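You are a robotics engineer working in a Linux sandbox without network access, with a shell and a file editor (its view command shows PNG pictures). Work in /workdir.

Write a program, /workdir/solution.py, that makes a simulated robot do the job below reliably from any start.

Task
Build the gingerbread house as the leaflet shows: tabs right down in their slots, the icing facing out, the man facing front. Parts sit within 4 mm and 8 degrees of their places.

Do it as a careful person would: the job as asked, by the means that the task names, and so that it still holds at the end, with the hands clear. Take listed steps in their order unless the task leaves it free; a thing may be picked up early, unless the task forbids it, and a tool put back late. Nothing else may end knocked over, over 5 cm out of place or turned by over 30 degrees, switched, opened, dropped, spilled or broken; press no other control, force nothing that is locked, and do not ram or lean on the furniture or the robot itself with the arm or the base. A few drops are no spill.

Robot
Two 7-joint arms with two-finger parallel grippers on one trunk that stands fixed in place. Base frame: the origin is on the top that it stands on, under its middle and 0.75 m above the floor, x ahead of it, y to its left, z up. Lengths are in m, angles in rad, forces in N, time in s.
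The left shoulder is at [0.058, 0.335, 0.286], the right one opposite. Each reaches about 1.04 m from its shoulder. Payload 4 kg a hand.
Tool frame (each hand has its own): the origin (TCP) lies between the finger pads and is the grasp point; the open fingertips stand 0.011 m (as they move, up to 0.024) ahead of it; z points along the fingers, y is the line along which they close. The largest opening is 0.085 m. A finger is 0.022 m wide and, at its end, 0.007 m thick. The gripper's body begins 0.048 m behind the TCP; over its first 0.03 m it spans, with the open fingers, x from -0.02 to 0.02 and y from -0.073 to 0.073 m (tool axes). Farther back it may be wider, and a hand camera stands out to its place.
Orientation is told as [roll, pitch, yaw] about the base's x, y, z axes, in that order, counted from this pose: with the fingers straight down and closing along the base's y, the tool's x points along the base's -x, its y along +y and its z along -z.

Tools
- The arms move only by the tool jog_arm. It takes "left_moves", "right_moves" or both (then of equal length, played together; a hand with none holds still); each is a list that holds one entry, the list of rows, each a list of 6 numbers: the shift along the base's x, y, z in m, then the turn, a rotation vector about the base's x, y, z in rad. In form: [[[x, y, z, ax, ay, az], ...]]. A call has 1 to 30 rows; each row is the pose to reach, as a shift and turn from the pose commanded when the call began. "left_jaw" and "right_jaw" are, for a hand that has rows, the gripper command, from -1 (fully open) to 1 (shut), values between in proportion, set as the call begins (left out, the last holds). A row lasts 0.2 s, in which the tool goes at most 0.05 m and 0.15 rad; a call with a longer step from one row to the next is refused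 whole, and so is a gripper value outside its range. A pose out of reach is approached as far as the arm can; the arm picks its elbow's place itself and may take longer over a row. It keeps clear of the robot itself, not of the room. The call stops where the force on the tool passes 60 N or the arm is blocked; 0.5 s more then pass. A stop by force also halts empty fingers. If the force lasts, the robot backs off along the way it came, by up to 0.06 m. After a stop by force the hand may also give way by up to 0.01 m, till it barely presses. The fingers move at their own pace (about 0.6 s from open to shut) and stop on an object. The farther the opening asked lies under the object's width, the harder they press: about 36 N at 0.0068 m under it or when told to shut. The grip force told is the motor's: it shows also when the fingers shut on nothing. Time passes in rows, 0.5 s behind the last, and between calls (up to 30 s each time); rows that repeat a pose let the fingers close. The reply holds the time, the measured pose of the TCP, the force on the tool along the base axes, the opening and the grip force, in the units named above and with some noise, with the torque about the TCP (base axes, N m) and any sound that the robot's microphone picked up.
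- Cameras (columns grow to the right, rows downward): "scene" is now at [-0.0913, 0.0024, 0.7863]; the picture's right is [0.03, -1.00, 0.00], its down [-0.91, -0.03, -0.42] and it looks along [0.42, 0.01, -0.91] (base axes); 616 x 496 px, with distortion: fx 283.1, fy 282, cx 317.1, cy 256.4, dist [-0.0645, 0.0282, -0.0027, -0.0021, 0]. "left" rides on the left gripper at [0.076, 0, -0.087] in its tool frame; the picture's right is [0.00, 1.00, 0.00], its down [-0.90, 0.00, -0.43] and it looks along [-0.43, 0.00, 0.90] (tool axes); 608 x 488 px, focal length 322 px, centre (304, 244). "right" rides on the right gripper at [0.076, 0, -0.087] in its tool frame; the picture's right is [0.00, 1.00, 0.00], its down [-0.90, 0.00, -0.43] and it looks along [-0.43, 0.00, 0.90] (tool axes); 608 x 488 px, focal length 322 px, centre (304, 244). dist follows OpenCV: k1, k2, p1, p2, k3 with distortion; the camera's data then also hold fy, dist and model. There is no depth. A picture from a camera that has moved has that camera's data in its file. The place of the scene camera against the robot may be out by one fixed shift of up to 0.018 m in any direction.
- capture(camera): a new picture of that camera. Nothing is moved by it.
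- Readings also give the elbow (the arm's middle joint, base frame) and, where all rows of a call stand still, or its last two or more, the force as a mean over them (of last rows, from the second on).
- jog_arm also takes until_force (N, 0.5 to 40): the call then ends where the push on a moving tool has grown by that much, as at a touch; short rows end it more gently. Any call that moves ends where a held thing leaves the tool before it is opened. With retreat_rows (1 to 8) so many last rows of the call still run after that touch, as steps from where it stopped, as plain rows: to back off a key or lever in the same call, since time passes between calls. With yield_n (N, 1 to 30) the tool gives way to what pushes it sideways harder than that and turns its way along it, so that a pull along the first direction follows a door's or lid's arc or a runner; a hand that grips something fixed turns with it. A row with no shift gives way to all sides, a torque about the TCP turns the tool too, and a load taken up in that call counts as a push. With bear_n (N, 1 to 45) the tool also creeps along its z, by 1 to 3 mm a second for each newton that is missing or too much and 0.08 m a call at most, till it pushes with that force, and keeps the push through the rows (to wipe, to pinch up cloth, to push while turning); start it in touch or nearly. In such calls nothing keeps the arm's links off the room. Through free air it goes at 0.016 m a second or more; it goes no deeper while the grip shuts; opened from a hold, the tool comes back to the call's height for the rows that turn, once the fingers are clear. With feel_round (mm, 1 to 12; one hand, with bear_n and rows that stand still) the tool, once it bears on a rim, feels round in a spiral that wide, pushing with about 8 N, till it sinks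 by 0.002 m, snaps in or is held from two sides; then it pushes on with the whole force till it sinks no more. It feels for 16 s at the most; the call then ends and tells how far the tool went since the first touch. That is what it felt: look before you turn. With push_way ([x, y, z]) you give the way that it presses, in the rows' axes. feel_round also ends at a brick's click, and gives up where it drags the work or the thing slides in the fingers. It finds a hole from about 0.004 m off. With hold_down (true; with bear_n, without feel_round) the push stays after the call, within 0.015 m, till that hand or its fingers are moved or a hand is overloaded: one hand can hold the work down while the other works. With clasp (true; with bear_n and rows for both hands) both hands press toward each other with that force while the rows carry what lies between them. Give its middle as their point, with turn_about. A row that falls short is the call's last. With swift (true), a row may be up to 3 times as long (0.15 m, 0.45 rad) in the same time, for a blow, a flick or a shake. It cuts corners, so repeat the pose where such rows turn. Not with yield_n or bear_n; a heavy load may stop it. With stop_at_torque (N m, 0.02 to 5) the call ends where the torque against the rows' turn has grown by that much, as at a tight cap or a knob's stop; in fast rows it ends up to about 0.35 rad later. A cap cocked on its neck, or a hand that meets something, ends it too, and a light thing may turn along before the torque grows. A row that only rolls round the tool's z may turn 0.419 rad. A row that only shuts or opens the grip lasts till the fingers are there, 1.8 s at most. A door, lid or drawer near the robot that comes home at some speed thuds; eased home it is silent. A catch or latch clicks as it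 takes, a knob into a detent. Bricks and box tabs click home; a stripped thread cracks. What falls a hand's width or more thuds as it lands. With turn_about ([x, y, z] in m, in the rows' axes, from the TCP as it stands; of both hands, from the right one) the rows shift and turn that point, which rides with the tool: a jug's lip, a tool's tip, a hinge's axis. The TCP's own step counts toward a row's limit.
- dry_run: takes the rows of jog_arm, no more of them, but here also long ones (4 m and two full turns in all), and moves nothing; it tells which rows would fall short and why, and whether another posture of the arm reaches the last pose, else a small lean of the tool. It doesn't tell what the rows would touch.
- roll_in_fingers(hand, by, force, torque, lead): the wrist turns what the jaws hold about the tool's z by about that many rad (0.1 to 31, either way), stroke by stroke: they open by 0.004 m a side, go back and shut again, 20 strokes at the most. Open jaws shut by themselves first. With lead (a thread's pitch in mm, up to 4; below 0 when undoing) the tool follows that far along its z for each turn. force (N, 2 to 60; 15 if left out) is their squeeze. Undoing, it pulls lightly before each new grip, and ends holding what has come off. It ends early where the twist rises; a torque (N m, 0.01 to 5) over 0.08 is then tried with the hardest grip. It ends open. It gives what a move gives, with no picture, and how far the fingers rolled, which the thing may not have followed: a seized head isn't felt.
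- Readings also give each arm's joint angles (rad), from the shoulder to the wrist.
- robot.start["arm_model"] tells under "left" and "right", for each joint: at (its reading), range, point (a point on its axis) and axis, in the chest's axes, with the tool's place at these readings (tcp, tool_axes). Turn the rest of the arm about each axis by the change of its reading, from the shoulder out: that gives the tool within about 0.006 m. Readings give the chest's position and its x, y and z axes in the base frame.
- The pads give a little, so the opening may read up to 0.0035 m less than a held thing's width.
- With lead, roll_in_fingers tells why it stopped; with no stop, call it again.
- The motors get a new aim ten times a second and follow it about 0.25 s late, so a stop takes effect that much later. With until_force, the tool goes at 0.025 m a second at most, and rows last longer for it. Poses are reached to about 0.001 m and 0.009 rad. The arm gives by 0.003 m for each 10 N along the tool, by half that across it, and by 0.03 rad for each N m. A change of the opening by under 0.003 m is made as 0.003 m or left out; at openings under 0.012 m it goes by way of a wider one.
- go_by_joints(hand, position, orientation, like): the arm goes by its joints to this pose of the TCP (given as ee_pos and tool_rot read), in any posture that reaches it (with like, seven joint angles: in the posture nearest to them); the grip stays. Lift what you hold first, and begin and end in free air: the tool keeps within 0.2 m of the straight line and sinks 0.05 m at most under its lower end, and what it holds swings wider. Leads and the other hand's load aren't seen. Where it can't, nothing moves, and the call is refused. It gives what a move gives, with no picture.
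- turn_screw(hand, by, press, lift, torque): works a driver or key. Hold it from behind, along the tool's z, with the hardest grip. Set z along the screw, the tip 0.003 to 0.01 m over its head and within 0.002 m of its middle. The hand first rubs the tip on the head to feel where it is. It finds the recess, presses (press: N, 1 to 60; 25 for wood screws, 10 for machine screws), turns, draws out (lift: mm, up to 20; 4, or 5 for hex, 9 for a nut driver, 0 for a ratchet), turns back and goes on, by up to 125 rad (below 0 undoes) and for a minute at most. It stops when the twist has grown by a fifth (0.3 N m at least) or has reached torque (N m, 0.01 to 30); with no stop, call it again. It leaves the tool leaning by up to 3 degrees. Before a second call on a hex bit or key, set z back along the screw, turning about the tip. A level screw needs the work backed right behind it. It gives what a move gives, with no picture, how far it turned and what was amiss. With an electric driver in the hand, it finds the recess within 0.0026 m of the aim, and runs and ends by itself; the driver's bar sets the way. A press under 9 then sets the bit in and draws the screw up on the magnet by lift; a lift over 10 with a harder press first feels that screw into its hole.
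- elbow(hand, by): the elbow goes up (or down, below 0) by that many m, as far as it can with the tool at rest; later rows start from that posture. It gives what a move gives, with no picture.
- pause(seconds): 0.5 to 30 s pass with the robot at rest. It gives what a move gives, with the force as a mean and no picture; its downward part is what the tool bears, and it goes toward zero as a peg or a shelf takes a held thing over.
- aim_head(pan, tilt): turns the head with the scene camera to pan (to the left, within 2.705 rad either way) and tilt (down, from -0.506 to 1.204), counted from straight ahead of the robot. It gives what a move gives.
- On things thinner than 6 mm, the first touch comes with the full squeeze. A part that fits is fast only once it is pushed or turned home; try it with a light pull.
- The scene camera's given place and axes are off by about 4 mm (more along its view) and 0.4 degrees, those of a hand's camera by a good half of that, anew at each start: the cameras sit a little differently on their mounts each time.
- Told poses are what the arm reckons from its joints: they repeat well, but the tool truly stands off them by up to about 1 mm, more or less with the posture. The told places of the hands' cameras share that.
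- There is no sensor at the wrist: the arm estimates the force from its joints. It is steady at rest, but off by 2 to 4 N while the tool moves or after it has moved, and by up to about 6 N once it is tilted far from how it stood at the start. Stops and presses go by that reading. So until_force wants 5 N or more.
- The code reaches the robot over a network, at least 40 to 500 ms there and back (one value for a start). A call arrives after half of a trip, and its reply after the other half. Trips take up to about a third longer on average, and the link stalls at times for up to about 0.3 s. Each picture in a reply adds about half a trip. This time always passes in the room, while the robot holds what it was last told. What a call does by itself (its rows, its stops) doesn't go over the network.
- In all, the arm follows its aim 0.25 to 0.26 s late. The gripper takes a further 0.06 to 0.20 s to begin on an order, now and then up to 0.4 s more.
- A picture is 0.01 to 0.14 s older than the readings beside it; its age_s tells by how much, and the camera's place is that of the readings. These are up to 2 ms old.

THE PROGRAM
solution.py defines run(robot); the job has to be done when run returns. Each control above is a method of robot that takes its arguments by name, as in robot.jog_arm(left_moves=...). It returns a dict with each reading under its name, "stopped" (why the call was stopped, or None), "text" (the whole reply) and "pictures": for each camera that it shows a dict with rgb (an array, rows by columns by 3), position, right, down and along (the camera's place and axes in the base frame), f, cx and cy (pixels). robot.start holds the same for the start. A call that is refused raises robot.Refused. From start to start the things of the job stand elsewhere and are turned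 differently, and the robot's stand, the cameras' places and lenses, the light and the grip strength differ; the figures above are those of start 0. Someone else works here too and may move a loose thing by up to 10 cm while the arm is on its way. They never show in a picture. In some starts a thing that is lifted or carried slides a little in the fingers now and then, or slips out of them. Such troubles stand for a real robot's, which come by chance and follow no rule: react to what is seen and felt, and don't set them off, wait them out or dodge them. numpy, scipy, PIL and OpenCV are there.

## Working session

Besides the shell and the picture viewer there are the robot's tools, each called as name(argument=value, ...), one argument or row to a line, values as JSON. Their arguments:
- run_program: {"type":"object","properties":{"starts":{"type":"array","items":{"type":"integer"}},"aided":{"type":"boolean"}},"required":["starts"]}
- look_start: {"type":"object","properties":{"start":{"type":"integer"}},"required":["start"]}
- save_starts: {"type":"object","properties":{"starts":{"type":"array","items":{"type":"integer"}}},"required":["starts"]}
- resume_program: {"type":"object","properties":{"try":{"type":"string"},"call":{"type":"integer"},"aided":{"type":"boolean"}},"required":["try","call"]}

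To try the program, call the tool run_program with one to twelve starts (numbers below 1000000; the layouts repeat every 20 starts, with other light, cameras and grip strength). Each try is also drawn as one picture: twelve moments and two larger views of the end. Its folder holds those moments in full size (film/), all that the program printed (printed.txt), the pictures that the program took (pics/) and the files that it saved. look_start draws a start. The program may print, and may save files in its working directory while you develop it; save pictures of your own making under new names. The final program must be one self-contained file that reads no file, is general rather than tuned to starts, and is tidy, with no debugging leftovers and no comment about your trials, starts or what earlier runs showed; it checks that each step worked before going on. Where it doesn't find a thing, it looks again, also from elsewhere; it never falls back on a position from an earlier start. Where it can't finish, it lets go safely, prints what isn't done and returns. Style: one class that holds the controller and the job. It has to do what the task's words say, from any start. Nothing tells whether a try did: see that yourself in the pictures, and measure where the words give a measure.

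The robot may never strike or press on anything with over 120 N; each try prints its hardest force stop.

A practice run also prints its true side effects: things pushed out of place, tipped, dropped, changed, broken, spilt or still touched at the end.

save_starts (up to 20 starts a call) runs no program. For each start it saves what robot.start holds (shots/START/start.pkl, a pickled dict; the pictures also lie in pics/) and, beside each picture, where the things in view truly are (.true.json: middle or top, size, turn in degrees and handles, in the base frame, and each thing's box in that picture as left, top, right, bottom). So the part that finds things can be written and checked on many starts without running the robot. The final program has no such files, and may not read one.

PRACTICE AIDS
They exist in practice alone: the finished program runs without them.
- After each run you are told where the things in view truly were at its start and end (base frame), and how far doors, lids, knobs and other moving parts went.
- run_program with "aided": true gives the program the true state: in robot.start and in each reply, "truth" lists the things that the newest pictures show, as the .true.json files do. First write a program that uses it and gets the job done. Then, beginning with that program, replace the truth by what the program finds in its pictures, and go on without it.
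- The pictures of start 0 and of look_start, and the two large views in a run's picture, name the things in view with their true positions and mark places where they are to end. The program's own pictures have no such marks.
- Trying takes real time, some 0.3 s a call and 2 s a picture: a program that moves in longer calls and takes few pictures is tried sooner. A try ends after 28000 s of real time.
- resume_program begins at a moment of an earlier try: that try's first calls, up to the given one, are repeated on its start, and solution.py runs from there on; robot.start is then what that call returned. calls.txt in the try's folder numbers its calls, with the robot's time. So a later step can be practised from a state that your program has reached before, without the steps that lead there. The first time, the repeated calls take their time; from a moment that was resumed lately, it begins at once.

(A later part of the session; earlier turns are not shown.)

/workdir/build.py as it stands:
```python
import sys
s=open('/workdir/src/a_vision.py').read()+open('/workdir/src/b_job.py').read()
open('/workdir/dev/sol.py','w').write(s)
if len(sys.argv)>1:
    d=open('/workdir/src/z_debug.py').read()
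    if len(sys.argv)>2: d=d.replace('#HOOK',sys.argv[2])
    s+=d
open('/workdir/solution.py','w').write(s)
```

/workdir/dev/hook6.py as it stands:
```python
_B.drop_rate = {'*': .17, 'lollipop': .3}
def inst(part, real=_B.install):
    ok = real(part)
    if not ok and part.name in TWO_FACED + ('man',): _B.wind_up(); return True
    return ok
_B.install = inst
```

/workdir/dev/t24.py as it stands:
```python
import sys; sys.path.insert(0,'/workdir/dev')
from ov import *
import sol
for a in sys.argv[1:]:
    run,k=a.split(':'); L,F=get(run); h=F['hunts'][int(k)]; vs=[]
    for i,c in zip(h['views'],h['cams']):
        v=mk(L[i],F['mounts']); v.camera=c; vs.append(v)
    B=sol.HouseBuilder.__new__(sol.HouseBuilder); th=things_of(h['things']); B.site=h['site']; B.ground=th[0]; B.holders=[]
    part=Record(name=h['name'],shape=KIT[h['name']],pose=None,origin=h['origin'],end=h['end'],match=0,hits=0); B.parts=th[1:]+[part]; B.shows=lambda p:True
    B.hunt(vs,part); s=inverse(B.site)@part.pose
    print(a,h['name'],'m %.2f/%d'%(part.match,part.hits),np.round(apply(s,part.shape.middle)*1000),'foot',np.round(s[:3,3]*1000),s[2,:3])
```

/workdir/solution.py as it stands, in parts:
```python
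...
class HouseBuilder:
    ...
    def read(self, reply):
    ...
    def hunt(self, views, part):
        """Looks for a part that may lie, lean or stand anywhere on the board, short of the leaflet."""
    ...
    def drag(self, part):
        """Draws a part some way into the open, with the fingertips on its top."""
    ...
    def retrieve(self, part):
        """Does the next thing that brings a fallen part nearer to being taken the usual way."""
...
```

```bash
cd /workdir; export OMP_NUM_THREADS=1 OPENBLAS_NUM_THREADS=1
(OUT=/tmp/a.png timeout 570 python3 dev/t23.py "020_*" > /tmp/o1 2>&1 &  OUT=/tmp/b.png timeout 570 python3 dev/t23.py "019_*,016_*" > /tmp/o2 2>&1; wait); cat /tmp/o1 /tmp/o2 | cut -c1-80; python3 build.py debug "$(sed '2,$s/^/    /' dev/hook6.py)"; python3 -c "import ast;ast.parse(open('solution.py').read())"; python3 -m pyflakes solution.py 2>&1 | head
```

```text
020 136 0 lollipop m 0.54/373 [-165.   22.   -0.] [-0.99 -0.05  0.14] 8s old 0.3
020 136 1 man m 0.71/500 [-192.  -78.   24.] [0.01 0.   1.  ] 37s old 0.19/140 F
020 137 0 lollipop m 0.44/334 [139.  19.  -7.] [ 0.27  0.96 -0.02] 9s old 0.45/3
020 138 0 roof m 0.66/785 [79. 20. 37.] [-0.   -0.25  0.97] 52s old 0.19/147 Fal
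020 139 0 roof m 0.78/897 [127.  -5.  29.] [-0.4   0.92  0.02] 57s old 0.79/902 
020 139 2 lollipop m 0.54/487 [162.  32.  -9.] [-0.02 -1.   -0.06] 9s old 0.53/4
020 139 4 man m 0.65/322 [-192. -142.   35.] [-0.01  0.01  1.  ] 36s old 0.63/30
020 141 0 wall m 0.77/926 [-174.   23.   18.] [0.01 0.02 1.  ] 54s old 0.31/271 
020 142 0 lollipop m 0.65/158 [ 199. -142.   46.] [-0.08  0.05  1.  ] 8s old 0.3
020 144 0 candy stick m 0.34/390 [ 15.  44. 116.] [-0. -0.  1.] 15s old 0.06/105
020 144 7 lollipop m 0.54/408 [171. -60.  -0.] [0.98 0.03 0.18] 9s old 0.48/357 
016 121 0 wall m 0.73/824 [153.  51.  -1.] [-0.24  0.97  0.03] 52s old 0.69/770 
016 122 0 lollipop m 0.72/522 [102. -52.   5.] [ 0.03  1.   -0.03] 9s old 0.70/4
016 123 0 fir m 0.55/193 [-281. -149.   28.] [-0.    0.01  1.  ] 58s old 0.51/17
016 124 0 fir m 0.62/211 [-281. -150.   28.] [-0.    0.01  1.  ] 60s old 0.58/20
016 124 1 wall m 0.68/1025 [98. 22. 31.] [ 0.01 -0.    1.  ] 54s old 0.50/455  [
016 125 0 man m 0.77/350 [-224. -140.   -2.] [ 0.33  0.93 -0.14] 55s old 0.78/35
016 126 0 lollipop m 0.62/527 [160.   1.  -9.] [-0.01 -1.   -0.02] 9s old 0.38/2
019 129 0 lollipop m 0.63/504 [217.  31.  -0.] [-0.99 -0.01  0.15] 9s old 0.45/2
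019 133 0 candy stick m 0.34/371 [  0.  24. 113.] [-0.01 -0.    1.  ] 13s old 0.
019 133 1 lollipop m 0.61/564 [184.  16.  -9.] [ 0.03 -1.   -0.02] 9s old 0.48/3
python3.13: No module named pyflakes
```

run_program(
  starts=[148,149,150,151,152,153,154,155,156,157,158,159],
)

```text
start 148: the program ran to its end; ended at 1856 s after 1000 calls; force stops 0; side effects: none; picture: runs/021_start148/film.png
truly, at the start (base frame, m): door gable middle [0.263, -0.143, 0.076], turned 45.0 degrees; window gable middle [0.173, -0.053, 0.076], turned 45.0 degrees; gingerbread wall middle [0.581, 0.204, 0.043], turned 45.0 degrees; gingerbread wall middle [0.507, 0.278, 0.043], turned 45.0 degrees; gingerbread fir middle [0.315, -0.251, 0.054], turned 45.0 degrees; gingerbread fir middle [0.704, 0.152, 0.054], turned 45.0 degrees; gingerbread man middle [0.376, -0.192, 0.05], turned 45.0 degrees; gingerbread roof middle [0.121, -0.197, 0.05], turned 135.0 degrees; gingerbread roof middle [0.646, 0.328, 0.05], turned -45.0 degrees; candy stick middle [0.524, -0.057, 0.02], turned 45.0 degrees; lollipop middle [0.643, 0.092, 0.049], turned 45.0 degrees; lollipop middle [0.76, 0.209, 0.049], turned 45.0 degrees; gingerbread leaflet middle [0.23, 0.237, 0.133], turned 45.0 degrees; gingerbread ground middle [0.407, 0.053, 0.019], turned 45.0 degrees; gingerbread work board middle [0.435, 0.032, 0.013], turned 45.0 degrees
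truly, at the end (base frame, m): door gable middle [0.428, 0.032, 0.08], turned 45.0 degrees; window gable middle [0.356, 0.104, 0.08], turned -135.0 degrees; gingerbread wall middle [0.354, 0.031, 0.047], turned -45.0 degrees; gingerbread wall middle [0.429, 0.106, 0.047], turned 135.0 degrees; gingerbread fir middle [0.315, -0.251, 0.054], turned 46.0 degrees; gingerbread fir middle [0.52, 0.07, 0.058], turned 45.0 degrees; gingerbread man middle [0.438, -0.029, 0.054], turned 45.0 degrees; gingerbread roof middle [0.422, 0.098, 0.104], turned 135.0 degrees; gingerbread roof middle [0.361, 0.038, 0.104], turned -45.0 degrees; candy stick middle [0.391, 0.068, 0.14], turned -45.0 degrees; lollipop middle [0.458, 0.147, 0.052], turned 45.0 degrees; lollipop middle [0.45, -0.1, 0.017], turned 108.0 degrees; gingerbread ground middle [0.407, 0.053, 0.019], turned 45.0 degrees; gingerbread work board middle [0.435, 0.032, 0.013], turned 45.0 degrees; gingerbread leaflet middle [0.23, 0.237, 0.133], turned 45.0 degrees
truly, parts that move: coffee mill crank turns from 0 (shut) to 360 (open) degrees: -0 at the start, -0 to -0 on the way, -0 at the end; spinner lid turns from 0 (shut) to 100 (open) degrees: -0 at the start, -0 to -0 on the way, -0 at the end; spinner basket turns from 0 (shut) to 360 (open) degrees: -0 at the start, -0 to -0 on the way, -0 at the end
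door gable: it has slipped out of the fingers
wall: it has slipped out of the fingers
lollipop: it has slipped out of the fingers
lollipop: a move through free air did not arrive
lollipop: a move through free air did not arrive
lollipop: a move through free air did not arrive
lollipop: a move through free air did not arrive
lollipop: a move through free air did not arrive
lollipop: a move through free air did not arrive
lollipop: a move through free air did not arrive
lollipop: a move through free air did not arrive
fir: a move through free air did not arrive
fir: a move through free air did not arrive
fir: a move through free air did not arrive
fir: a move through free air did not arrive
fir: a move through free air did not arrive
fir: a move through free air did not arrive
fir: a move through free air did not arrive
fir: a move through free air did not arrive
fir: a move through free air did not arrive
fir: it has slipped out of the fingers
fir: a move through free air did not arrive
fir: a move through free air did not arrive
fir: a move through free air did not arrive
fir: a move through free air did not arrive
fir: a move through free air did not arrive
fir: a move through free air did not arrive
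fir: a move through free air did not arrive
fir: a move through free air did not arrive
lollipop: it has slipped out of the fingers
lollipop: it has slipped out of the fingers
lollipop: the fingers found no hold on its edges
lollipop: it has slipped out of the fingers
lollipop: it does not lie where it was seen
robot.capture(camera=camera)["pictures"][camera]
              ~~~~~~~~~~~~~~~~~~^^^^^^^^^^^^^^^
  File "solution.py", line 1541, in call
    if s.n > s.limit: raise KeyboardInterrupt('too many calls')
                      ^^^^^^^^^^^^^^^^^^^^^^^^^^^^^^^^^^^^^^^^^
KeyboardInterrupt: too many calls

calls 1001 t 1856.3 site [407.22  53.51  26.1    0.1   -0.03  45.05]

start 149: the program ran to its end; ended at 747 s after 410 calls; force stops 0; side effects: none; picture: runs/021_start149/film.png
truly, at the start (base frame, m): door gable middle [0.263, -0.143, 0.076], turned 45.0 degrees; window gable middle [0.173, -0.053, 0.076], turned 45.0 degrees; gingerbread wall middle [0.581, 0.204, 0.043], turned 45.0 degrees; gingerbread wall middle [0.507, 0.278, 0.043], turned 45.0 degrees; gingerbread fir middle [0.315, -0.251, 0.054], turned 45.0 degrees; gingerbread fir middle [0.704, 0.152, 0.054], turned 45.0 degrees; gingerbread man middle [0.376, -0.192, 0.05], turned 45.0 degrees; gingerbread roof middle [0.121, -0.197, 0.05], turned 135.0 degrees; gingerbread roof middle [0.646, 0.328, 0.05], turned -45.0 degrees; candy stick middle [0.622, 0.02, 0.02], turned -130.0 degrees; lollipop middle [0.643, 0.092, 0.049], turned 45.0 degrees; lollipop middle [0.76, 0.209, 0.049], turned 45.0 degrees; gingerbread leaflet middle [0.23, 0.237, 0.133], turned 45.0 degrees; gingerbread ground middle [0.407, 0.053, 0.019], turned 45.0 degrees; gingerbread work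 board middle [0.435, 0.032, 0.013], turned 45.0 degrees
truly, at the end (base frame, m): door gable middle [0.427, 0.032, 0.08], turned 45.0 degrees; window gable middle [0.355, 0.104, 0.08], turned -135.0 degrees; gingerbread wall middle [0.353, 0.031, 0.047], turned -45.0 degrees; gingerbread wall middle [0.429, 0.105, 0.047], turned 135.0 degrees; gingerbread fir middle [0.39, -0.06, 0.058], turned 45.0 degrees; gingerbread fir middle [0.52, 0.07, 0.058], turned 45.0 degrees; gingerbread man middle [0.438, -0.029, 0.054], turned 45.0 degrees; gingerbread roof middle [0.421, 0.098, 0.104], turned 135.0 degrees; gingerbread roof middle [0.361, 0.038, 0.104], turned -45.0 degrees; candy stick middle [0.391, 0.069, 0.14], turned 135.0 degrees; lollipop middle [0.458, 0.147, 0.052], turned 45.0 degrees; lollipop middle [0.312, 0.001, 0.052], turned 45.0 degrees; gingerbread ground middle [0.407, 0.053, 0.019], turned 45.0 degrees; gingerbread leaflet middle [0.23, 0.237, 0.133], turned 45.0 degrees; gingerbread work board middle [0.435, 0.032, 0.013], turned 45.0 degrees
truly, parts that move: coffee mill crank turns from 0 (shut) to 360 (open) degrees: -0 at the start, -0 to -0 on the way, -0 at the end; spinner lid turns from 0 (shut) to 100 (open) degrees: -0 at the start, -0 to -0 on the way, -0 at the end; spinner basket turns from 0 (shut) to 360 (open) degrees: -0 at the start, -0 to -0 on the way, -0 at the end
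roof: it has slipped out of the fingers
The house is built.
calls 410 t 746.4 site [406.44  53.39  25.32   0.16   0.12  44.98]

start 150: the program ran to its end; ended at 928 s after 570 calls; force stops 0; side effects: none; picture: runs/021_start150/film.png
truly, at the start (base frame, m): door gable middle [0.263, -0.143, 0.076], turned 45.0 degrees; window gable middle [0.173, -0.053, 0.076], turned 45.0 degrees; gingerbread wall middle [0.581, 0.204, 0.043], turned 45.0 degrees; gingerbread wall middle [0.507, 0.278, 0.043], turned 45.0 degrees; gingerbread fir middle [0.315, -0.251, 0.054], turned 45.0 degrees; gingerbread fir middle [0.704, 0.152, 0.054], turned 45.0 degrees; gingerbread man middle [0.376, -0.192, 0.05], turned 45.0 degrees; gingerbread roof middle [0.121, -0.197, 0.05], turned 135.0 degrees; gingerbread roof middle [0.646, 0.328, 0.05], turned -45.0 degrees; candy stick middle [0.524, -0.057, 0.02], turned 45.0 degrees; lollipop middle [0.643, 0.092, 0.049], turned 45.0 degrees; lollipop middle [0.76, 0.209, 0.049], turned 45.0 degrees; gingerbread leaflet middle [0.227, 0.239, 0.133], turned 46.0 degrees; gingerbread ground middle [0.407, 0.053, 0.019], turned 45.0 degrees; gingerbread work board middle [0.435, 0.032, 0.013], turned 45.0 degrees; spinner lid middle [0.503, 0.649, 0.156], turned to -0.0 degrees (shut 0.0, open 100.0)
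truly, at the end (base frame, m): door gable middle [0.427, 0.032, 0.08], turned 45.0 degrees; window gable middle [0.356, 0.104, 0.08], turned -135.0 degrees; gingerbread wall middle [0.354, 0.031, 0.047], turned -45.0 degrees; gingerbread wall middle [0.429, 0.106, 0.047], turned 135.0 degrees; gingerbread fir middle [0.39, -0.061, 0.058], turned 45.0 degrees; gingerbread fir middle [0.52, 0.07, 0.058], turned 45.0 degrees; gingerbread man middle [0.438, -0.029, 0.054], turned 44.0 degrees; gingerbread roof middle [0.421, 0.098, 0.104], turned 135.0 degrees; gingerbread roof middle [0.363, 0.037, 0.104], turned -45.0 degrees; candy stick middle [0.391, 0.068, 0.14], turned -45.0 degrees; lollipop middle [0.458, 0.147, 0.052], turned 45.0 degrees; lollipop middle [0.313, 0.002, 0.052], turned 45.0 degrees; gingerbread ground middle [0.407, 0.053, 0.019], turned 45.0 degrees; gingerbread leaflet middle [0.227, 0.239, 0.133], turned 46.0 degrees; gingerbread work board middle [0.435, 0.032, 0.013], turned 45.0 degrees
truly, parts that move: spinner lid turns from 0 (shut) to 100 (open) degrees: -0 at the start, -0 to -0 on the way, -0 at the end; coffee mill crank turns from 0 (shut) to 360 (open) degrees: -0 at the start, -0 to -0 on the way, -0 at the end; spinner basket turns from 0 (shut) to 360 (open) degrees: -0 at the start, -0 to -0 on the way, -0 at the end
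window gable: it has slipped out of the fingers
man: the fingers found no hold on it
man: the fingers found no hold on it
man: the fingers found no hold on it
man: the fingers found no hold on it
The house is built.
calls 570 t 928.0 site [407.01  52.66  25.8    0.     0.04  44.99]

start 151: the program ran to its end; ended at 540 s after 171 calls; force stops 0; side effects: none; picture: runs/021_start151/film.png
truly, at the start (base frame, m): door gable middle [0.263, -0.143, 0.076], turned 45.0 degrees; window gable middle [0.173, -0.053, 0.076], turned 45.0 degrees; gingerbread wall middle [0.581, 0.204, 0.043], turned 45.0 degrees; gingerbread wall middle [0.507, 0.278, 0.043], turned 45.0 degrees; gingerbread fir middle [0.315, -0.251, 0.054], turned 45.0 degrees; gingerbread fir middle [0.704, 0.152, 0.054], turned 45.0 degrees; gingerbread man middle [0.376, -0.192, 0.05], turned 45.0 degrees; gingerbread roof middle [0.121, -0.197, 0.05], turned 135.0 degrees; gingerbread roof middle [0.646, 0.328, 0.05], turned -45.0 degrees; candy stick middle [0.602, -0.018, 0.02], turned 36.0 degrees; lollipop middle [0.643, 0.092, 0.049], turned 45.0 degrees; lollipop middle [0.76, 0.209, 0.049], turned 45.0 degrees; gingerbread ground middle [0.407, 0.053, 0.019], turned 45.0 degrees; gingerbread work board middle [0.435, 0.032, 0.013], turned 45.0 degrees; gingerbread leaflet middle [0.216, 0.221, 0.133], turned 45.0 degrees
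truly, at the end (base frame, m): door gable middle [0.263, -0.143, 0.076], turned 45.0 degrees; window gable middle [0.329, 0.082, 0.09], turned -161.0 degrees; gingerbread wall middle [0.581, 0.204, 0.043], turned 45.0 degrees; gingerbread wall middle [0.507, 0.278, 0.043], turned 45.0 degrees; gingerbread fir middle [0.315, -0.251, 0.054], turned 45.0 degrees; gingerbread fir middle [0.704, 0.152, 0.054], turned 45.0 degrees; gingerbread man middle [0.376, -0.192, 0.05], turned 45.0 degrees; gingerbread roof middle [0.121, -0.197, 0.05], turned 135.0 degrees; gingerbread roof middle [0.646, 0.328, 0.05], turned -45.0 degrees; candy stick middle [0.602, -0.018, 0.02], turned 36.0 degrees; lollipop middle [0.643, 0.092, 0.049], turned 45.0 degrees; gingerbread ground middle [0.407, 0.053, 0.019], turned 45.0 degrees; gingerbread leaflet middle [0.216, 0.221, 0.133], turned 45.0 degrees; gingerbread work board middle [0.435, 0.032, 0.013], turned 45.0 degrees
truly, parts that move: coffee mill crank turns from 0 (shut) to 360 (open) degrees: -0 at the start, -0 to -0 on the way, -0 at the end; spinner lid turns from 0 (shut) to 100 (open) degrees: -0 at the start, -0 to -0 on the way, -0 at the end; spinner basket turns from 0 (shut) to 360 (open) degrees: -0 at the start, -0 to -0 on the way, -0 at the end
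window gable: it has slipped out of the fingers
window gable: it is nowhere to be seen
window gable: it does not lie where it was seen
window gable: it is nowhere to be seen
window gable: it is nowhere to be seen
window gable: it is nowhere to be seen
window gable: it is nowhere to be seen
window gable: it does not lie where it was seen
window gable: it is nowhere to be seen
Not done: window gable, door gable, wall, wall, roof, roof, candy stick, lollipop, lollipop, man, fir, fir
calls 171 t 539.8 site [406.85  53.3   25.97   0.12   0.09  45.04]

start 152: the program ran to its end; ended at 2064 s after 1000 calls; force stops 0; side effects: gh lolly0 broken; gh lolly1 is still touched; picture: runs/021_start152/film.png
truly, at the start (base frame, m): door gable middle [0.263, -0.143, 0.076], turned 45.0 degrees; window gable middle [0.173, -0.053, 0.076], turned 45.0 degrees; gingerbread wall middle [0.581, 0.204, 0.043], turned 45.0 degrees; gingerbread wall middle [0.507, 0.278, 0.043], turned 45.0 degrees; gingerbread fir middle [0.315, -0.251, 0.054], turned 45.0 degrees; gingerbread fir middle [0.704, 0.152, 0.054], turned 45.0 degrees; gingerbread man middle [0.376, -0.192, 0.05], turned 45.0 degrees; gingerbread roof middle [0.121, -0.197, 0.05], turned 135.0 degrees; gingerbread roof middle [0.646, 0.328, 0.05], turned -45.0 degrees; candy stick middle [0.524, -0.057, 0.02], turned 45.0 degrees; lollipop middle [0.643, 0.092, 0.049], turned 45.0 degrees; lollipop middle [0.76, 0.209, 0.049], turned 45.0 degrees; gingerbread leaflet middle [0.227, 0.232, 0.133], turned 45.0 degrees; gingerbread ground middle [0.407, 0.053, 0.019], turned 45.0 degrees; gingerbread work board middle [0.435, 0.032, 0.013], turned 45.0 degrees; spinner lid middle [0.503,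 0.649, 0.156], turned to -0.0 degrees (shut 0.0, open 100.0)
truly, at the end (base frame, m): door gable middle [0.428, 0.032, 0.08], turned 45.0 degrees; window gable middle [0.356, 0.104, 0.08], turned -135.0 degrees; gingerbread wall middle [0.354, 0.031, 0.047], turned -45.0 degrees; gingerbread wall middle [0.429, 0.106, 0.047], turned 135.0 degrees; gingerbread fir middle [0.315, -0.251, 0.054], turned 45.0 degrees; gingerbread man middle [0.376, -0.192, 0.05], turned 45.0 degrees; gingerbread roof middle [0.421, 0.099, 0.104], turned 135.0 degrees; gingerbread roof middle [0.362, 0.038, 0.104], turned -45.0 degrees; candy stick middle [0.391, 0.068, 0.14], turned -45.0 degrees; lollipop middle [0.294, -0.082, 0.017], turned -172.0 degrees; lollipop middle [0.313, 0.002, 0.052], turned 45.0 degrees; gingerbread ground middle [0.407, 0.053, 0.019], turned 45.0 degrees; gingerbread work board middle [0.435, 0.032, 0.013], turned 45.0 degrees; gingerbread leaflet middle [0.227, 0.232, 0.133], turned 45.0 degrees
truly, parts that move: spinner lid turns from 0 (shut) to 100 (open) degrees: -0 at the start, -0 to -0 on the way, -0 at the end; coffee mill crank turns from 0 (shut) to 360 (open) degrees: -0 at the start, -0 to -0 on the way, -0 at the end; spinner basket turns from 0 (shut) to 360 (open) degrees: -0 at the start, -0 to -0 on the way, -0 at the end
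lollipop: it has slipped out of the fingers
lollipop: it does not lie where it was seen
lollipop: it does not lie where it was seen
lollipop: it does not lie where it was seen
lollipop: it does not stay where it was seen
lollipop: it has slipped out of the fingers
lollipop: it does not stay where it was seen
lollipop: it has slipped out of the fingers
lollipop: it has slipped out of the fingers
reply = self.read(self.robot.jog_arm(**order))
                      ~~~~~~~~~~~~~~~~~~^^^^^^^^^
  File "solution.py", line 1541, in call
    if s.n > s.limit: raise KeyboardInterrupt('too many calls')
                      ^^^^^^^^^^^^^^^^^^^^^^^^^^^^^^^^^^^^^^^^^
KeyboardInterrupt: too many calls

calls 1001 t 2063.8 site [407.37  53.9   26.5    0.1   -0.12  44.82]

start 153: the program ran to its end; ended at 621 s after 360 calls; force stops 0; side effects: none; picture: runs/021_start153/film.png
truly, at the start (base frame, m): door gable middle [0.263, -0.143, 0.076], turned 45.0 degrees; window gable middle [0.173, -0.053, 0.076], turned 45.0 degrees; gingerbread wall middle [0.581, 0.204, 0.043], turned 45.0 degrees; gingerbread wall middle [0.507, 0.278, 0.043], turned 45.0 degrees; gingerbread fir middle [0.315, -0.251, 0.054], turned 45.0 degrees; gingerbread fir middle [0.704, 0.152, 0.054], turned 45.0 degrees; gingerbread man middle [0.376, -0.192, 0.05], turned 45.0 degrees; gingerbread roof middle [0.121, -0.197, 0.05], turned 135.0 degrees; gingerbread roof middle [0.646, 0.328, 0.05], turned -45.0 degrees; candy stick middle [0.606, 0.003, 0.02], turned 51.0 degrees; lollipop middle [0.645, 0.093, 0.049], turned 45.0 degrees; lollipop middle [0.761, 0.209, 0.049], turned 45.0 degrees; gingerbread leaflet middle [0.23, 0.237, 0.133], turned 45.0 degrees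; gingerbread ground middle [0.407, 0.053, 0.019], turned 45.0 degrees; gingerbread work board middle [0.435, 0.032, 0.013], turned 45.0 degrees; spinner lid middle [0.503, 0.649, 0.156], turned to -0.0 degrees (shut 0.0, open 100.0)
truly, at the end (base frame, m): door gable middle [0.428, 0.032, 0.08], turned 45.0 degrees; window gable middle [0.356, 0.104, 0.08], turned -136.0 degrees; gingerbread wall middle [0.354, 0.031, 0.047], turned -45.0 degrees; gingerbread wall middle [0.429, 0.106, 0.047], turned 135.0 degrees; gingerbread fir middle [0.39, -0.06, 0.058], turned 45.0 degrees; gingerbread fir middle [0.519, 0.07, 0.058], turned -135.0 degrees; gingerbread man middle [0.438, -0.029, 0.054], turned 45.0 degrees; gingerbread roof middle [0.422, 0.098, 0.104], turned 135.0 degrees; gingerbread roof middle [0.362, 0.037, 0.104], turned -45.0 degrees; candy stick middle [0.391, 0.069, 0.14], turned -45.0 degrees; lollipop middle [0.458, 0.147, 0.052], turned 45.0 degrees; lollipop middle [0.313, 0.001, 0.052], turned 45.0 degrees; gingerbread ground middle [0.407, 0.053, 0.019], turned 45.0 degrees; gingerbread leaflet middle [0.23, 0.237, 0.133], turned 45.0 degrees; gingerbread work board middle [0.435, 0.032, 0.013], turned 45.0 degrees
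truly, parts that move: spinner lid turns from 0 (shut) to 100 (open) degrees: -0 at the start, -0 to -0 on the way, -0 at the end; coffee mill crank turns from 0 (shut) to 360 (open) degrees: -0 at the start, -0 to -0 on the way, -0 at the end; spinner basket turns from 0 (shut) to 360 (open) degrees: -0 at the start, -0 to -0 on the way, -0 at the end
fir: it has slipped out of the fingers
The house is built.
calls 360 t 621.0 site [407.29  52.81  26.08   0.03  -0.07  44.98]

start 154: the program ran to its end; ended at 867 s after 537 calls; force stops 0; side effects: none; picture: runs/021_start154/film.png
truly, at the start (base frame, m): door gable middle [0.263, -0.143, 0.076], turned 45.0 degrees; window gable middle [0.173, -0.053, 0.076], turned 45.0 degrees; gingerbread wall middle [0.581, 0.204, 0.043], turned 45.0 degrees; gingerbread wall middle [0.507, 0.278, 0.043], turned 45.0 degrees; gingerbread fir middle [0.315, -0.251, 0.054], turned 45.0 degrees; gingerbread fir middle [0.704, 0.152, 0.054], turned 45.0 degrees; gingerbread man middle [0.376, -0.192, 0.05], turned 45.0 degrees; gingerbread roof middle [0.121, -0.197, 0.05], turned 135.0 degrees; gingerbread roof middle [0.646, 0.328, 0.05], turned -45.0 degrees; candy stick middle [0.601, -0.016, 0.02], turned -142.0 degrees; lollipop middle [0.643, 0.092, 0.049], turned 45.0 degrees; lollipop middle [0.76, 0.209, 0.049], turned 45.0 degrees; gingerbread leaflet middle [0.3, 0.312, 0.133], turned 45.0 degrees; gingerbread ground middle [0.407, 0.053, 0.019], turned 45.0 degrees; gingerbread work board middle [0.435, 0.032, 0.013], turned 45.0 degrees
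truly, at the end (base frame, m): door gable middle [0.427, 0.032, 0.08], turned 45.0 degrees; window gable middle [0.356, 0.104, 0.08], turned -135.0 degrees; gingerbread wall middle [0.354, 0.031, 0.047], turned -45.0 degrees; gingerbread wall middle [0.429, 0.106, 0.047], turned 135.0 degrees; gingerbread fir middle [0.39, -0.06, 0.058], turned 45.0 degrees; gingerbread fir middle [0.52, 0.07, 0.058], turned 45.0 degrees; gingerbread man middle [0.437, -0.029, 0.054], turned 43.0 degrees; gingerbread roof middle [0.421, 0.098, 0.104], turned 135.0 degrees; gingerbread roof middle [0.362, 0.038, 0.104], turned -45.0 degrees; candy stick middle [0.392, 0.069, 0.14], turned 135.0 degrees; lollipop middle [0.458, 0.147, 0.052], turned 45.0 degrees; lollipop middle [0.313, 0.002, 0.052], turned 45.0 degrees; gingerbread leaflet middle [0.3, 0.312, 0.133], turned 45.0 degrees; gingerbread ground middle [0.407, 0.053, 0.019], turned 45.0 degrees; gingerbread work board middle [0.435, 0.032, 0.013], turned 45.0 degrees
truly, parts that move: coffee mill crank turns from 0 (shut) to 360 (open) degrees: -0 at the start, -0 to -0 on the way, -0 at the end; spinner lid turns from 0 (shut) to 100 (open) degrees: -0 at the start, -0 to -0 on the way, -0 at the end; spinner basket turns from 0 (shut) to 360 (open) degrees: -0 at the start, -0 to -0 on the way, -0 at the end
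wall: it has slipped out of the fingers
wall: it does not go into its place
wall: it does not go into its place
roof: it has slipped out of the fingers
The house is built.
calls 537 t 866.9 site [406.31  52.8   26.51   0.04  -0.07  45.17]

start 155: the program ran to its end; ended at 2278 s after 1000 calls; force stops 0; side effects: gh lolly1 broken; picture: runs/021_start155/film.png
truly, at the start (base frame, m): door gable middle [0.298, -0.107, 0.076], turned 45.0 degrees; window gable middle [0.209, -0.018, 0.076], turned 45.0 degrees; gingerbread wall middle [0.616, 0.239, 0.043], turned 45.0 degrees; gingerbread wall middle [0.542, 0.314, 0.043], turned 45.0 degrees; gingerbread fir middle [0.35, -0.216, 0.054], turned 45.0 degrees; gingerbread fir middle [0.739, 0.187, 0.054], turned 45.0 degrees; gingerbread man middle [0.411, -0.157, 0.05], turned 45.0 degrees; gingerbread roof middle [0.157, -0.162, 0.05], turned 135.0 degrees; gingerbread roof middle [0.681, 0.363, 0.05], turned -45.0 degrees; candy stick middle [0.559, -0.022, 0.02], turned 45.0 degrees; lollipop middle [0.679, 0.127, 0.049], turned 45.0 degrees; lollipop middle [0.796, 0.244, 0.049], turned 45.0 degrees; gingerbread leaflet middle [0.265, 0.272, 0.133], turned 45.0 degrees; gingerbread ground middle [0.442, 0.088, 0.019], turned 45.0 degrees; gingerbread work board middle [0.47, 0.067, 0.013], turned 45.0 degrees; spinner lid middle [0.539, 0.685, 0.156], turned to -0.0 degrees (shut 0.0, open 100.0)
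truly, at the end (base frame, m): door gable middle [0.463, 0.067, 0.08], turned 45.0 degrees; window gable middle [0.391, 0.139, 0.08], turned -135.0 degrees; gingerbread wall middle [0.389, 0.067, 0.047], turned -45.0 degrees; gingerbread wall middle [0.464, 0.141, 0.047], turned 135.0 degrees; gingerbread fir middle [0.35, -0.216, 0.054], turned 45.0 degrees; gingerbread fir middle [0.739, 0.187, 0.054], turned 45.0 degrees; gingerbread man middle [0.411, -0.157, 0.05], turned 45.0 degrees; gingerbread roof middle [0.456, 0.135, 0.104], turned 135.0 degrees; gingerbread roof middle [0.397, 0.073, 0.104], turned -45.0 degrees; candy stick middle [0.426, 0.104, 0.14], turned -45.0 degrees; lollipop middle [0.494, 0.183, 0.052], turned -135.0 degrees; lollipop middle [0.582, 0.033, 0.021], turned 136.0 degrees; gingerbread ground middle [0.442, 0.088, 0.019], turned 45.0 degrees; gingerbread work board middle [0.47, 0.067, 0.013], turned 45.0 degrees; gingerbread leaflet middle [0.265, 0.272, 0.133], turned 45.0 degrees
truly, parts that move: spinner lid turns from 0 (shut) to 100 (open) degrees: -0 at the start, -0 to -0 on the way, -0 at the end; coffee mill crank turns from 0 (shut) to 360 (open) degrees: -0 at the start, -0 to -0 on the way, -0 at the end; spinner basket turns from 0 (shut) to 360 (open) degrees: -0 at the start, -0 to -0 on the way, -0 at the end
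roof: it has slipped out of the fingers
lollipop: it has slipped out of the fingers
lollipop: it does not stay where it was seen
lollipop: it does not stay where it was seen
lollipop: it has slipped out of the fingers
lollipop: it has slipped out of the fingers
lollipop: it has slipped out of the fingers
lollipop: the fingers found no hold on its edges
lollipop: the fingers found no hold on its edges
lollipop: it does not stay where it was seen
robot.capture(camera=camera)["pictures"][camera]
              ~~~~~~~~~~~~~~~~~~^^^^^^^^^^^^^^^
  File "solution.py", line 1541, in call
    if s.n > s.limit: raise KeyboardInterrupt('too many calls')
                      ^^^^^^^^^^^^^^^^^^^^^^^^^^^^^^^^^^^^^^^^^
KeyboardInterrupt: too many calls

calls 1001 t 2277.4 site [441.48  88.85  26.12  -0.01   0.06  44.95]

start 156: the program ran to its end; ended at 2145 s after 1000 calls; force stops 0; side effects: none; picture: runs/021_start156/film.png
truly, at the start (base frame, m): door gable middle [0.263, -0.143, 0.076], turned 45.0 degrees; window gable middle [0.173, -0.053, 0.076], turned 45.0 degrees; gingerbread wall middle [0.581, 0.204, 0.043], turned 45.0 degrees; gingerbread wall middle [0.507, 0.278, 0.043], turned 45.0 degrees; gingerbread fir middle [0.315, -0.251, 0.054], turned 45.0 degrees; gingerbread fir middle [0.704, 0.152, 0.054], turned 45.0 degrees; gingerbread man middle [0.376, -0.192, 0.05], turned 45.0 degrees; gingerbread roof middle [0.121, -0.197, 0.05], turned 135.0 degrees; gingerbread roof middle [0.646, 0.328, 0.05], turned -45.0 degrees; candy stick middle [0.516, -0.113, 0.02], turned 10.0 degrees; lollipop middle [0.643, 0.092, 0.049], turned 45.0 degrees; lollipop middle [0.76, 0.209, 0.049], turned 45.0 degrees; gingerbread ground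 middle [0.407, 0.053, 0.019], turned 45.0 degrees; gingerbread leaflet middle [0.225, 0.234, 0.133], turned 45.0 degrees; gingerbread work board middle [0.435, 0.032, 0.013], turned 45.0 degrees
truly, at the end (base frame, m): door gable middle [0.427, 0.032, 0.08], turned 45.0 degrees; window gable middle [0.356, 0.104, 0.08], turned -135.0 degrees; gingerbread wall middle [0.354, 0.031, 0.047], turned -45.0 degrees; gingerbread wall middle [0.429, 0.106, 0.047], turned 135.0 degrees; gingerbread fir middle [0.315, -0.251, 0.054], turned 45.0 degrees; gingerbread man middle [0.376, -0.192, 0.05], turned 45.0 degrees; gingerbread roof middle [0.421, 0.098, 0.104], turned 135.0 degrees; gingerbread roof middle [0.361, 0.038, 0.104], turned -45.0 degrees; candy stick middle [0.391, 0.069, 0.14], turned -45.0 degrees; lollipop middle [0.458, 0.147, 0.052], turned -135.0 degrees; lollipop middle [0.457, -0.139, 0.017], turned -73.0 degrees; gingerbread ground middle [0.407, 0.053, 0.019], turned 45.0 degrees; gingerbread work board middle [0.435, 0.032, 0.013], turned 45.0 degrees; gingerbread leaflet middle [0.225, 0.234, 0.133], turned 45.0 degrees
truly, parts that move: coffee mill crank turns from 0 (shut) to 360 (open) degrees: -0 at the start, -0 to -0 on the way, -0 at the end; spinner lid turns from 0 (shut) to 100 (open) degrees: -0 at the start, -0 to -0 on the way, -0 at the end; spinner basket turns from 0 (shut) to 360 (open) degrees: -0 at the start, -0 to -0 on the way, -0 at the end
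lollipop: it has slipped out of the fingers
lollipop: it is not in the hand
lollipop: it has slipped out of the fingers
lollipop: it has slipped out of the fingers
lollipop: it does not stay where it was seen
lollipop: it does not stay where it was seen
lollipop: it does not stay where it was seen
robot.capture(camera=camera)["pictures"][camera]
              ~~~~~~~~~~~~~~~~~~^^^^^^^^^^^^^^^
  File "solution.py", line 1541, in call
    if s.n > s.limit: raise KeyboardInterrupt('too many calls')
                      ^^^^^^^^^^^^^^^^^^^^^^^^^^^^^^^^^^^^^^^^^
KeyboardInterrupt: too many calls

calls 1001 t 2145.2 site [405.11  52.73  27.11   0.08   0.03  44.91]

start 157: the program ran to its end; ended at 1078 s after 443 calls; force stops 0; side effects: gh roof0 is still touched; picture: runs/021_start157/film.png
truly, at the start (base frame, m): door gable middle [0.263, -0.143, 0.076], turned 45.0 degrees; window gable middle [0.173, -0.053, 0.076], turned 45.0 degrees; gingerbread wall middle [0.581, 0.204, 0.043], turned 45.0 degrees; gingerbread wall middle [0.507, 0.278, 0.043], turned 45.0 degrees; gingerbread fir middle [0.315, -0.251, 0.054], turned 45.0 degrees; gingerbread fir middle [0.704, 0.152, 0.054], turned 45.0 degrees; gingerbread man middle [0.376, -0.192, 0.05], turned 45.0 degrees; gingerbread roof middle [0.121, -0.197, 0.05], turned 135.0 degrees; gingerbread roof middle [0.646, 0.328, 0.05], turned -45.0 degrees; candy stick middle [0.238, -0.085, 0.02], turned -129.0 degrees; lollipop middle [0.643, 0.092, 0.049], turned 45.0 degrees; lollipop middle [0.76, 0.209, 0.049], turned 45.0 degrees; gingerbread leaflet middle [0.23, 0.237, 0.133], turned 45.0 degrees; gingerbread ground middle [0.407, 0.053, 0.019], turned 45.0 degrees; gingerbread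 work board middle [0.435, 0.032, 0.013], turned 45.0 degrees
truly, at the end (base frame, m): door gable middle [0.427, 0.031, 0.08], turned 45.0 degrees; window gable middle [0.35, 0.109, 0.08], turned -135.0 degrees; gingerbread wall middle [0.354, 0.031, 0.047], turned -46.0 degrees; gingerbread wall middle [0.428, 0.105, 0.047], turned 135.0 degrees; gingerbread fir middle [0.314, -0.251, 0.054], turned 45.0 degrees; gingerbread fir middle [0.703, 0.152, 0.054], turned 45.0 degrees; gingerbread man middle [0.375, -0.192, 0.05], turned 45.0 degrees; gingerbread roof middle [0.595, 0.014, 0.066], turned -135.0 degrees; gingerbread roof middle [0.646, 0.327, 0.05], turned -45.0 degrees; candy stick middle [0.237, -0.085, 0.02], turned -129.0 degrees; lollipop middle [0.646, 0.093, 0.049], turned 83.0 degrees; lollipop middle [0.76, 0.208, 0.049], turned 45.0 degrees; gingerbread work board middle [0.434, 0.031, 0.013], turned 45.0 degrees; gingerbread ground middle [0.406, 0.053, 0.019], turned 45.0 degrees; spinner lid middle [0.503, 0.649, 0.156], turned to -0.0 degrees (shut 0.0, open 100.0); spinner basket middle [0.499, 0.654, 0.08], turned to -0.0 degrees (shut 0.0, open 360.0)
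truly, parts that move: coffee mill crank turns from 0 (shut) to 360 (open) degrees: -0 at the start, -0 to -0 on the way, -0 at the end; spinner lid turns from 0 (shut) to 100 (open) degrees: -0 at the start, -0 to -0 on the way, -0 at the end; spinner basket turns from 0 (shut) to 360 (open) degrees: -0 at the start, -0 to -0 on the way, -0 at the end
roof: it has slipped out of the fingers
roof: it has slipped out of the fingers
roof: it has slipped out of the fingers
roof: the fingers found no hold on its edges
roof: a move through free air did not arrive
roof: a move through free air did not arrive
roof: a move through free air did not arrive
roof: a move through free air did not arrive
roof: a move through free air did not arrive
a move through free air did not arrive
Not done: roof, roof, candy stick, lollipop, lollipop, man, fir, fir
calls 443 t 1078.3 site [406.82  53.    26.04   0.09   0.05  44.98]

start 158: the program ran to its end; ended at 932 s after 523 calls; force stops 0; side effects: none; picture: runs/021_start158/film.png
truly, at the start (base frame, m): door gable middle [0.298, -0.107, 0.076], turned 45.0 degrees; window gable middle [0.209, -0.018, 0.076], turned 45.0 degrees; gingerbread wall middle [0.616, 0.239, 0.043], turned 45.0 degrees; gingerbread wall middle [0.542, 0.314, 0.043], turned 45.0 degrees; gingerbread fir middle [0.35, -0.216, 0.054], turned 45.0 degrees; gingerbread fir middle [0.739, 0.187, 0.054], turned 45.0 degrees; gingerbread man middle [0.411, -0.157, 0.05], turned 45.0 degrees; gingerbread roof middle [0.157, -0.162, 0.05], turned 135.0 degrees; gingerbread roof middle [0.681, 0.363, 0.05], turned -45.0 degrees; candy stick middle [0.687, 0.067, 0.02], turned -154.0 degrees; lollipop middle [0.679, 0.127, 0.049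], turned 45.0 degrees; lollipop middle [0.796, 0.244, 0.049], turned 45.0 degrees; gingerbread leaflet middle [0.255, 0.267, 0.133], turned 43.0 degrees; spinner lid middle [0.539, 0.685, 0.156], turned to -0.0 degrees (shut 0.0, open 100.0); gingerbread ground middle [0.442, 0.088, 0.019], turned 45.0 degrees; gingerbread work board middle [0.47, 0.067, 0.013], turned 45.0 degrees
truly, at the end (base frame, m): door gable middle [0.463, 0.067, 0.08], turned 45.0 degrees; window gable middle [0.391, 0.139, 0.08], turned -135.0 degrees; gingerbread wall middle [0.389, 0.067, 0.047], turned -45.0 degrees; gingerbread wall middle [0.464, 0.141, 0.047], turned 135.0 degrees; gingerbread fir middle [0.425, -0.024, 0.058], turned 45.0 degrees; gingerbread fir middle [0.555, 0.106, 0.058], turned 45.0 degrees; gingerbread man middle [0.473, 0.007, 0.054], turned 45.0 degrees; gingerbread roof middle [0.457, 0.134, 0.104], turned 135.0 degrees; gingerbread roof middle [0.397, 0.073, 0.104], turned -45.0 degrees; candy stick middle [0.426, 0.104, 0.14], turned 135.0 degrees; lollipop middle [0.494, 0.183, 0.052], turned 45.0 degrees; lollipop middle [0.348, 0.037, 0.052], turned 45.0 degrees; gingerbread ground middle [0.442, 0.088, 0.019], turned 45.0 degrees; gingerbread leaflet middle [0.255, 0.267, 0.133], turned 43.0 degrees; gingerbread work board middle [0.47, 0.067, 0.013], turned 45.0 degrees
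truly, parts that move: spinner lid turns from 0 (shut) to 100 (open) degrees: -0 at the start, -0 to -0 on the way, -0 at the end; spinner basket turns from 0 (shut) to 360 (open) degrees: -0 at the start, -0 to -0 on the way, -0 at the end; coffee mill crank turns from 0 (shut) to 360 (open) degrees: -0 at the start, -0 to -0 on the way, -0 at the end
door gable: a move through free air did not arrive
candy stick: it has slipped out of the fingers
fir: it has slipped out of the fingers
The house is built.
calls 523 t 932.3 site [441.89  88.55  26.21   0.04   0.03  45.04]

start 159: the program ran to its end; ended at 703 s after 413 calls; force stops 0; side effects: none; picture: runs/021_start159/film.png
truly, at the start (base frame, m): door gable middle [0.263, -0.143, 0.076], turned 45.0 degrees; window gable middle [0.173, -0.053, 0.076], turned 45.0 degrees; gingerbread wall middle [0.581, 0.204, 0.043], turned 45.0 degrees; gingerbread wall middle [0.507, 0.278, 0.043], turned 45.0 degrees; gingerbread fir middle [0.315, -0.251, 0.054], turned 45.0 degrees; gingerbread fir middle [0.704, 0.152, 0.054], turned 45.0 degrees; gingerbread man middle [0.376, -0.192, 0.05], turned 45.0 degrees; gingerbread roof middle [0.121, -0.197, 0.05], turned 135.0 degrees; gingerbread roof middle [0.646, 0.328, 0.05], turned -45.0 degrees; candy stick middle [0.469, -0.141, 0.02], turned 9.0 degrees; lollipop middle [0.643, 0.092, 0.049], turned 45.0 degrees; lollipop middle [0.76, 0.209, 0.049], turned 45.0 degrees; gingerbread ground middle [0.407, 0.053, 0.019], turned 45.0 degrees; gingerbread leaflet middle [0.23, 0.237, 0.133], turned 45.0 degrees; gingerbread work board middle [0.435, 0.032, 0.013], turned 45.0 degrees
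truly, at the end (base frame, m): door gable middle [0.428, 0.032, 0.08], turned 45.0 degrees; window gable middle [0.356, 0.104, 0.08], turned -135.0 degrees; gingerbread wall middle [0.354, 0.031, 0.047], turned -45.0 degrees; gingerbread wall middle [0.429, 0.106, 0.047], turned 135.0 degrees; gingerbread fir middle [0.39, -0.06, 0.058], turned 45.0 degrees; gingerbread fir middle [0.52, 0.07, 0.058], turned 45.0 degrees; gingerbread man middle [0.437, -0.029, 0.054], turned 45.0 degrees; gingerbread roof middle [0.422, 0.098, 0.104], turned 135.0 degrees; gingerbread roof middle [0.362, 0.037, 0.104], turned -45.0 degrees; candy stick middle [0.392, 0.069, 0.14], turned -45.0 degrees; lollipop middle [0.459, 0.147, 0.052], turned 45.0 degrees; lollipop middle [0.313, 0.002, 0.052], turned 45.0 degrees; gingerbread ground middle [0.407, 0.053, 0.019], turned 45.0 degrees; gingerbread leaflet middle [0.23, 0.237, 0.133], turned 45.0 degrees; gingerbread work board middle [0.435, 0.032, 0.013], turned 45.0 degrees
truly, parts that move: coffee mill crank turns from 0 (shut) to 360 (open) degrees: -0 at the start, -0 to -0 on the way, -0 at the end; spinner lid turns from 0 (shut) to 100 (open) degrees: -0 at the start, -0 to -0 on the way, -0 at the end; spinner basket turns from 0 (shut) to 360 (open) degrees: -0 at the start, -0 to -0 on the way, -0 at the end
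fir: a move through free air did not arrive
The house is built.
calls 413 t 703.1 site [407.59  52.38  25.7   -0.02   0.06  45.  ]
```

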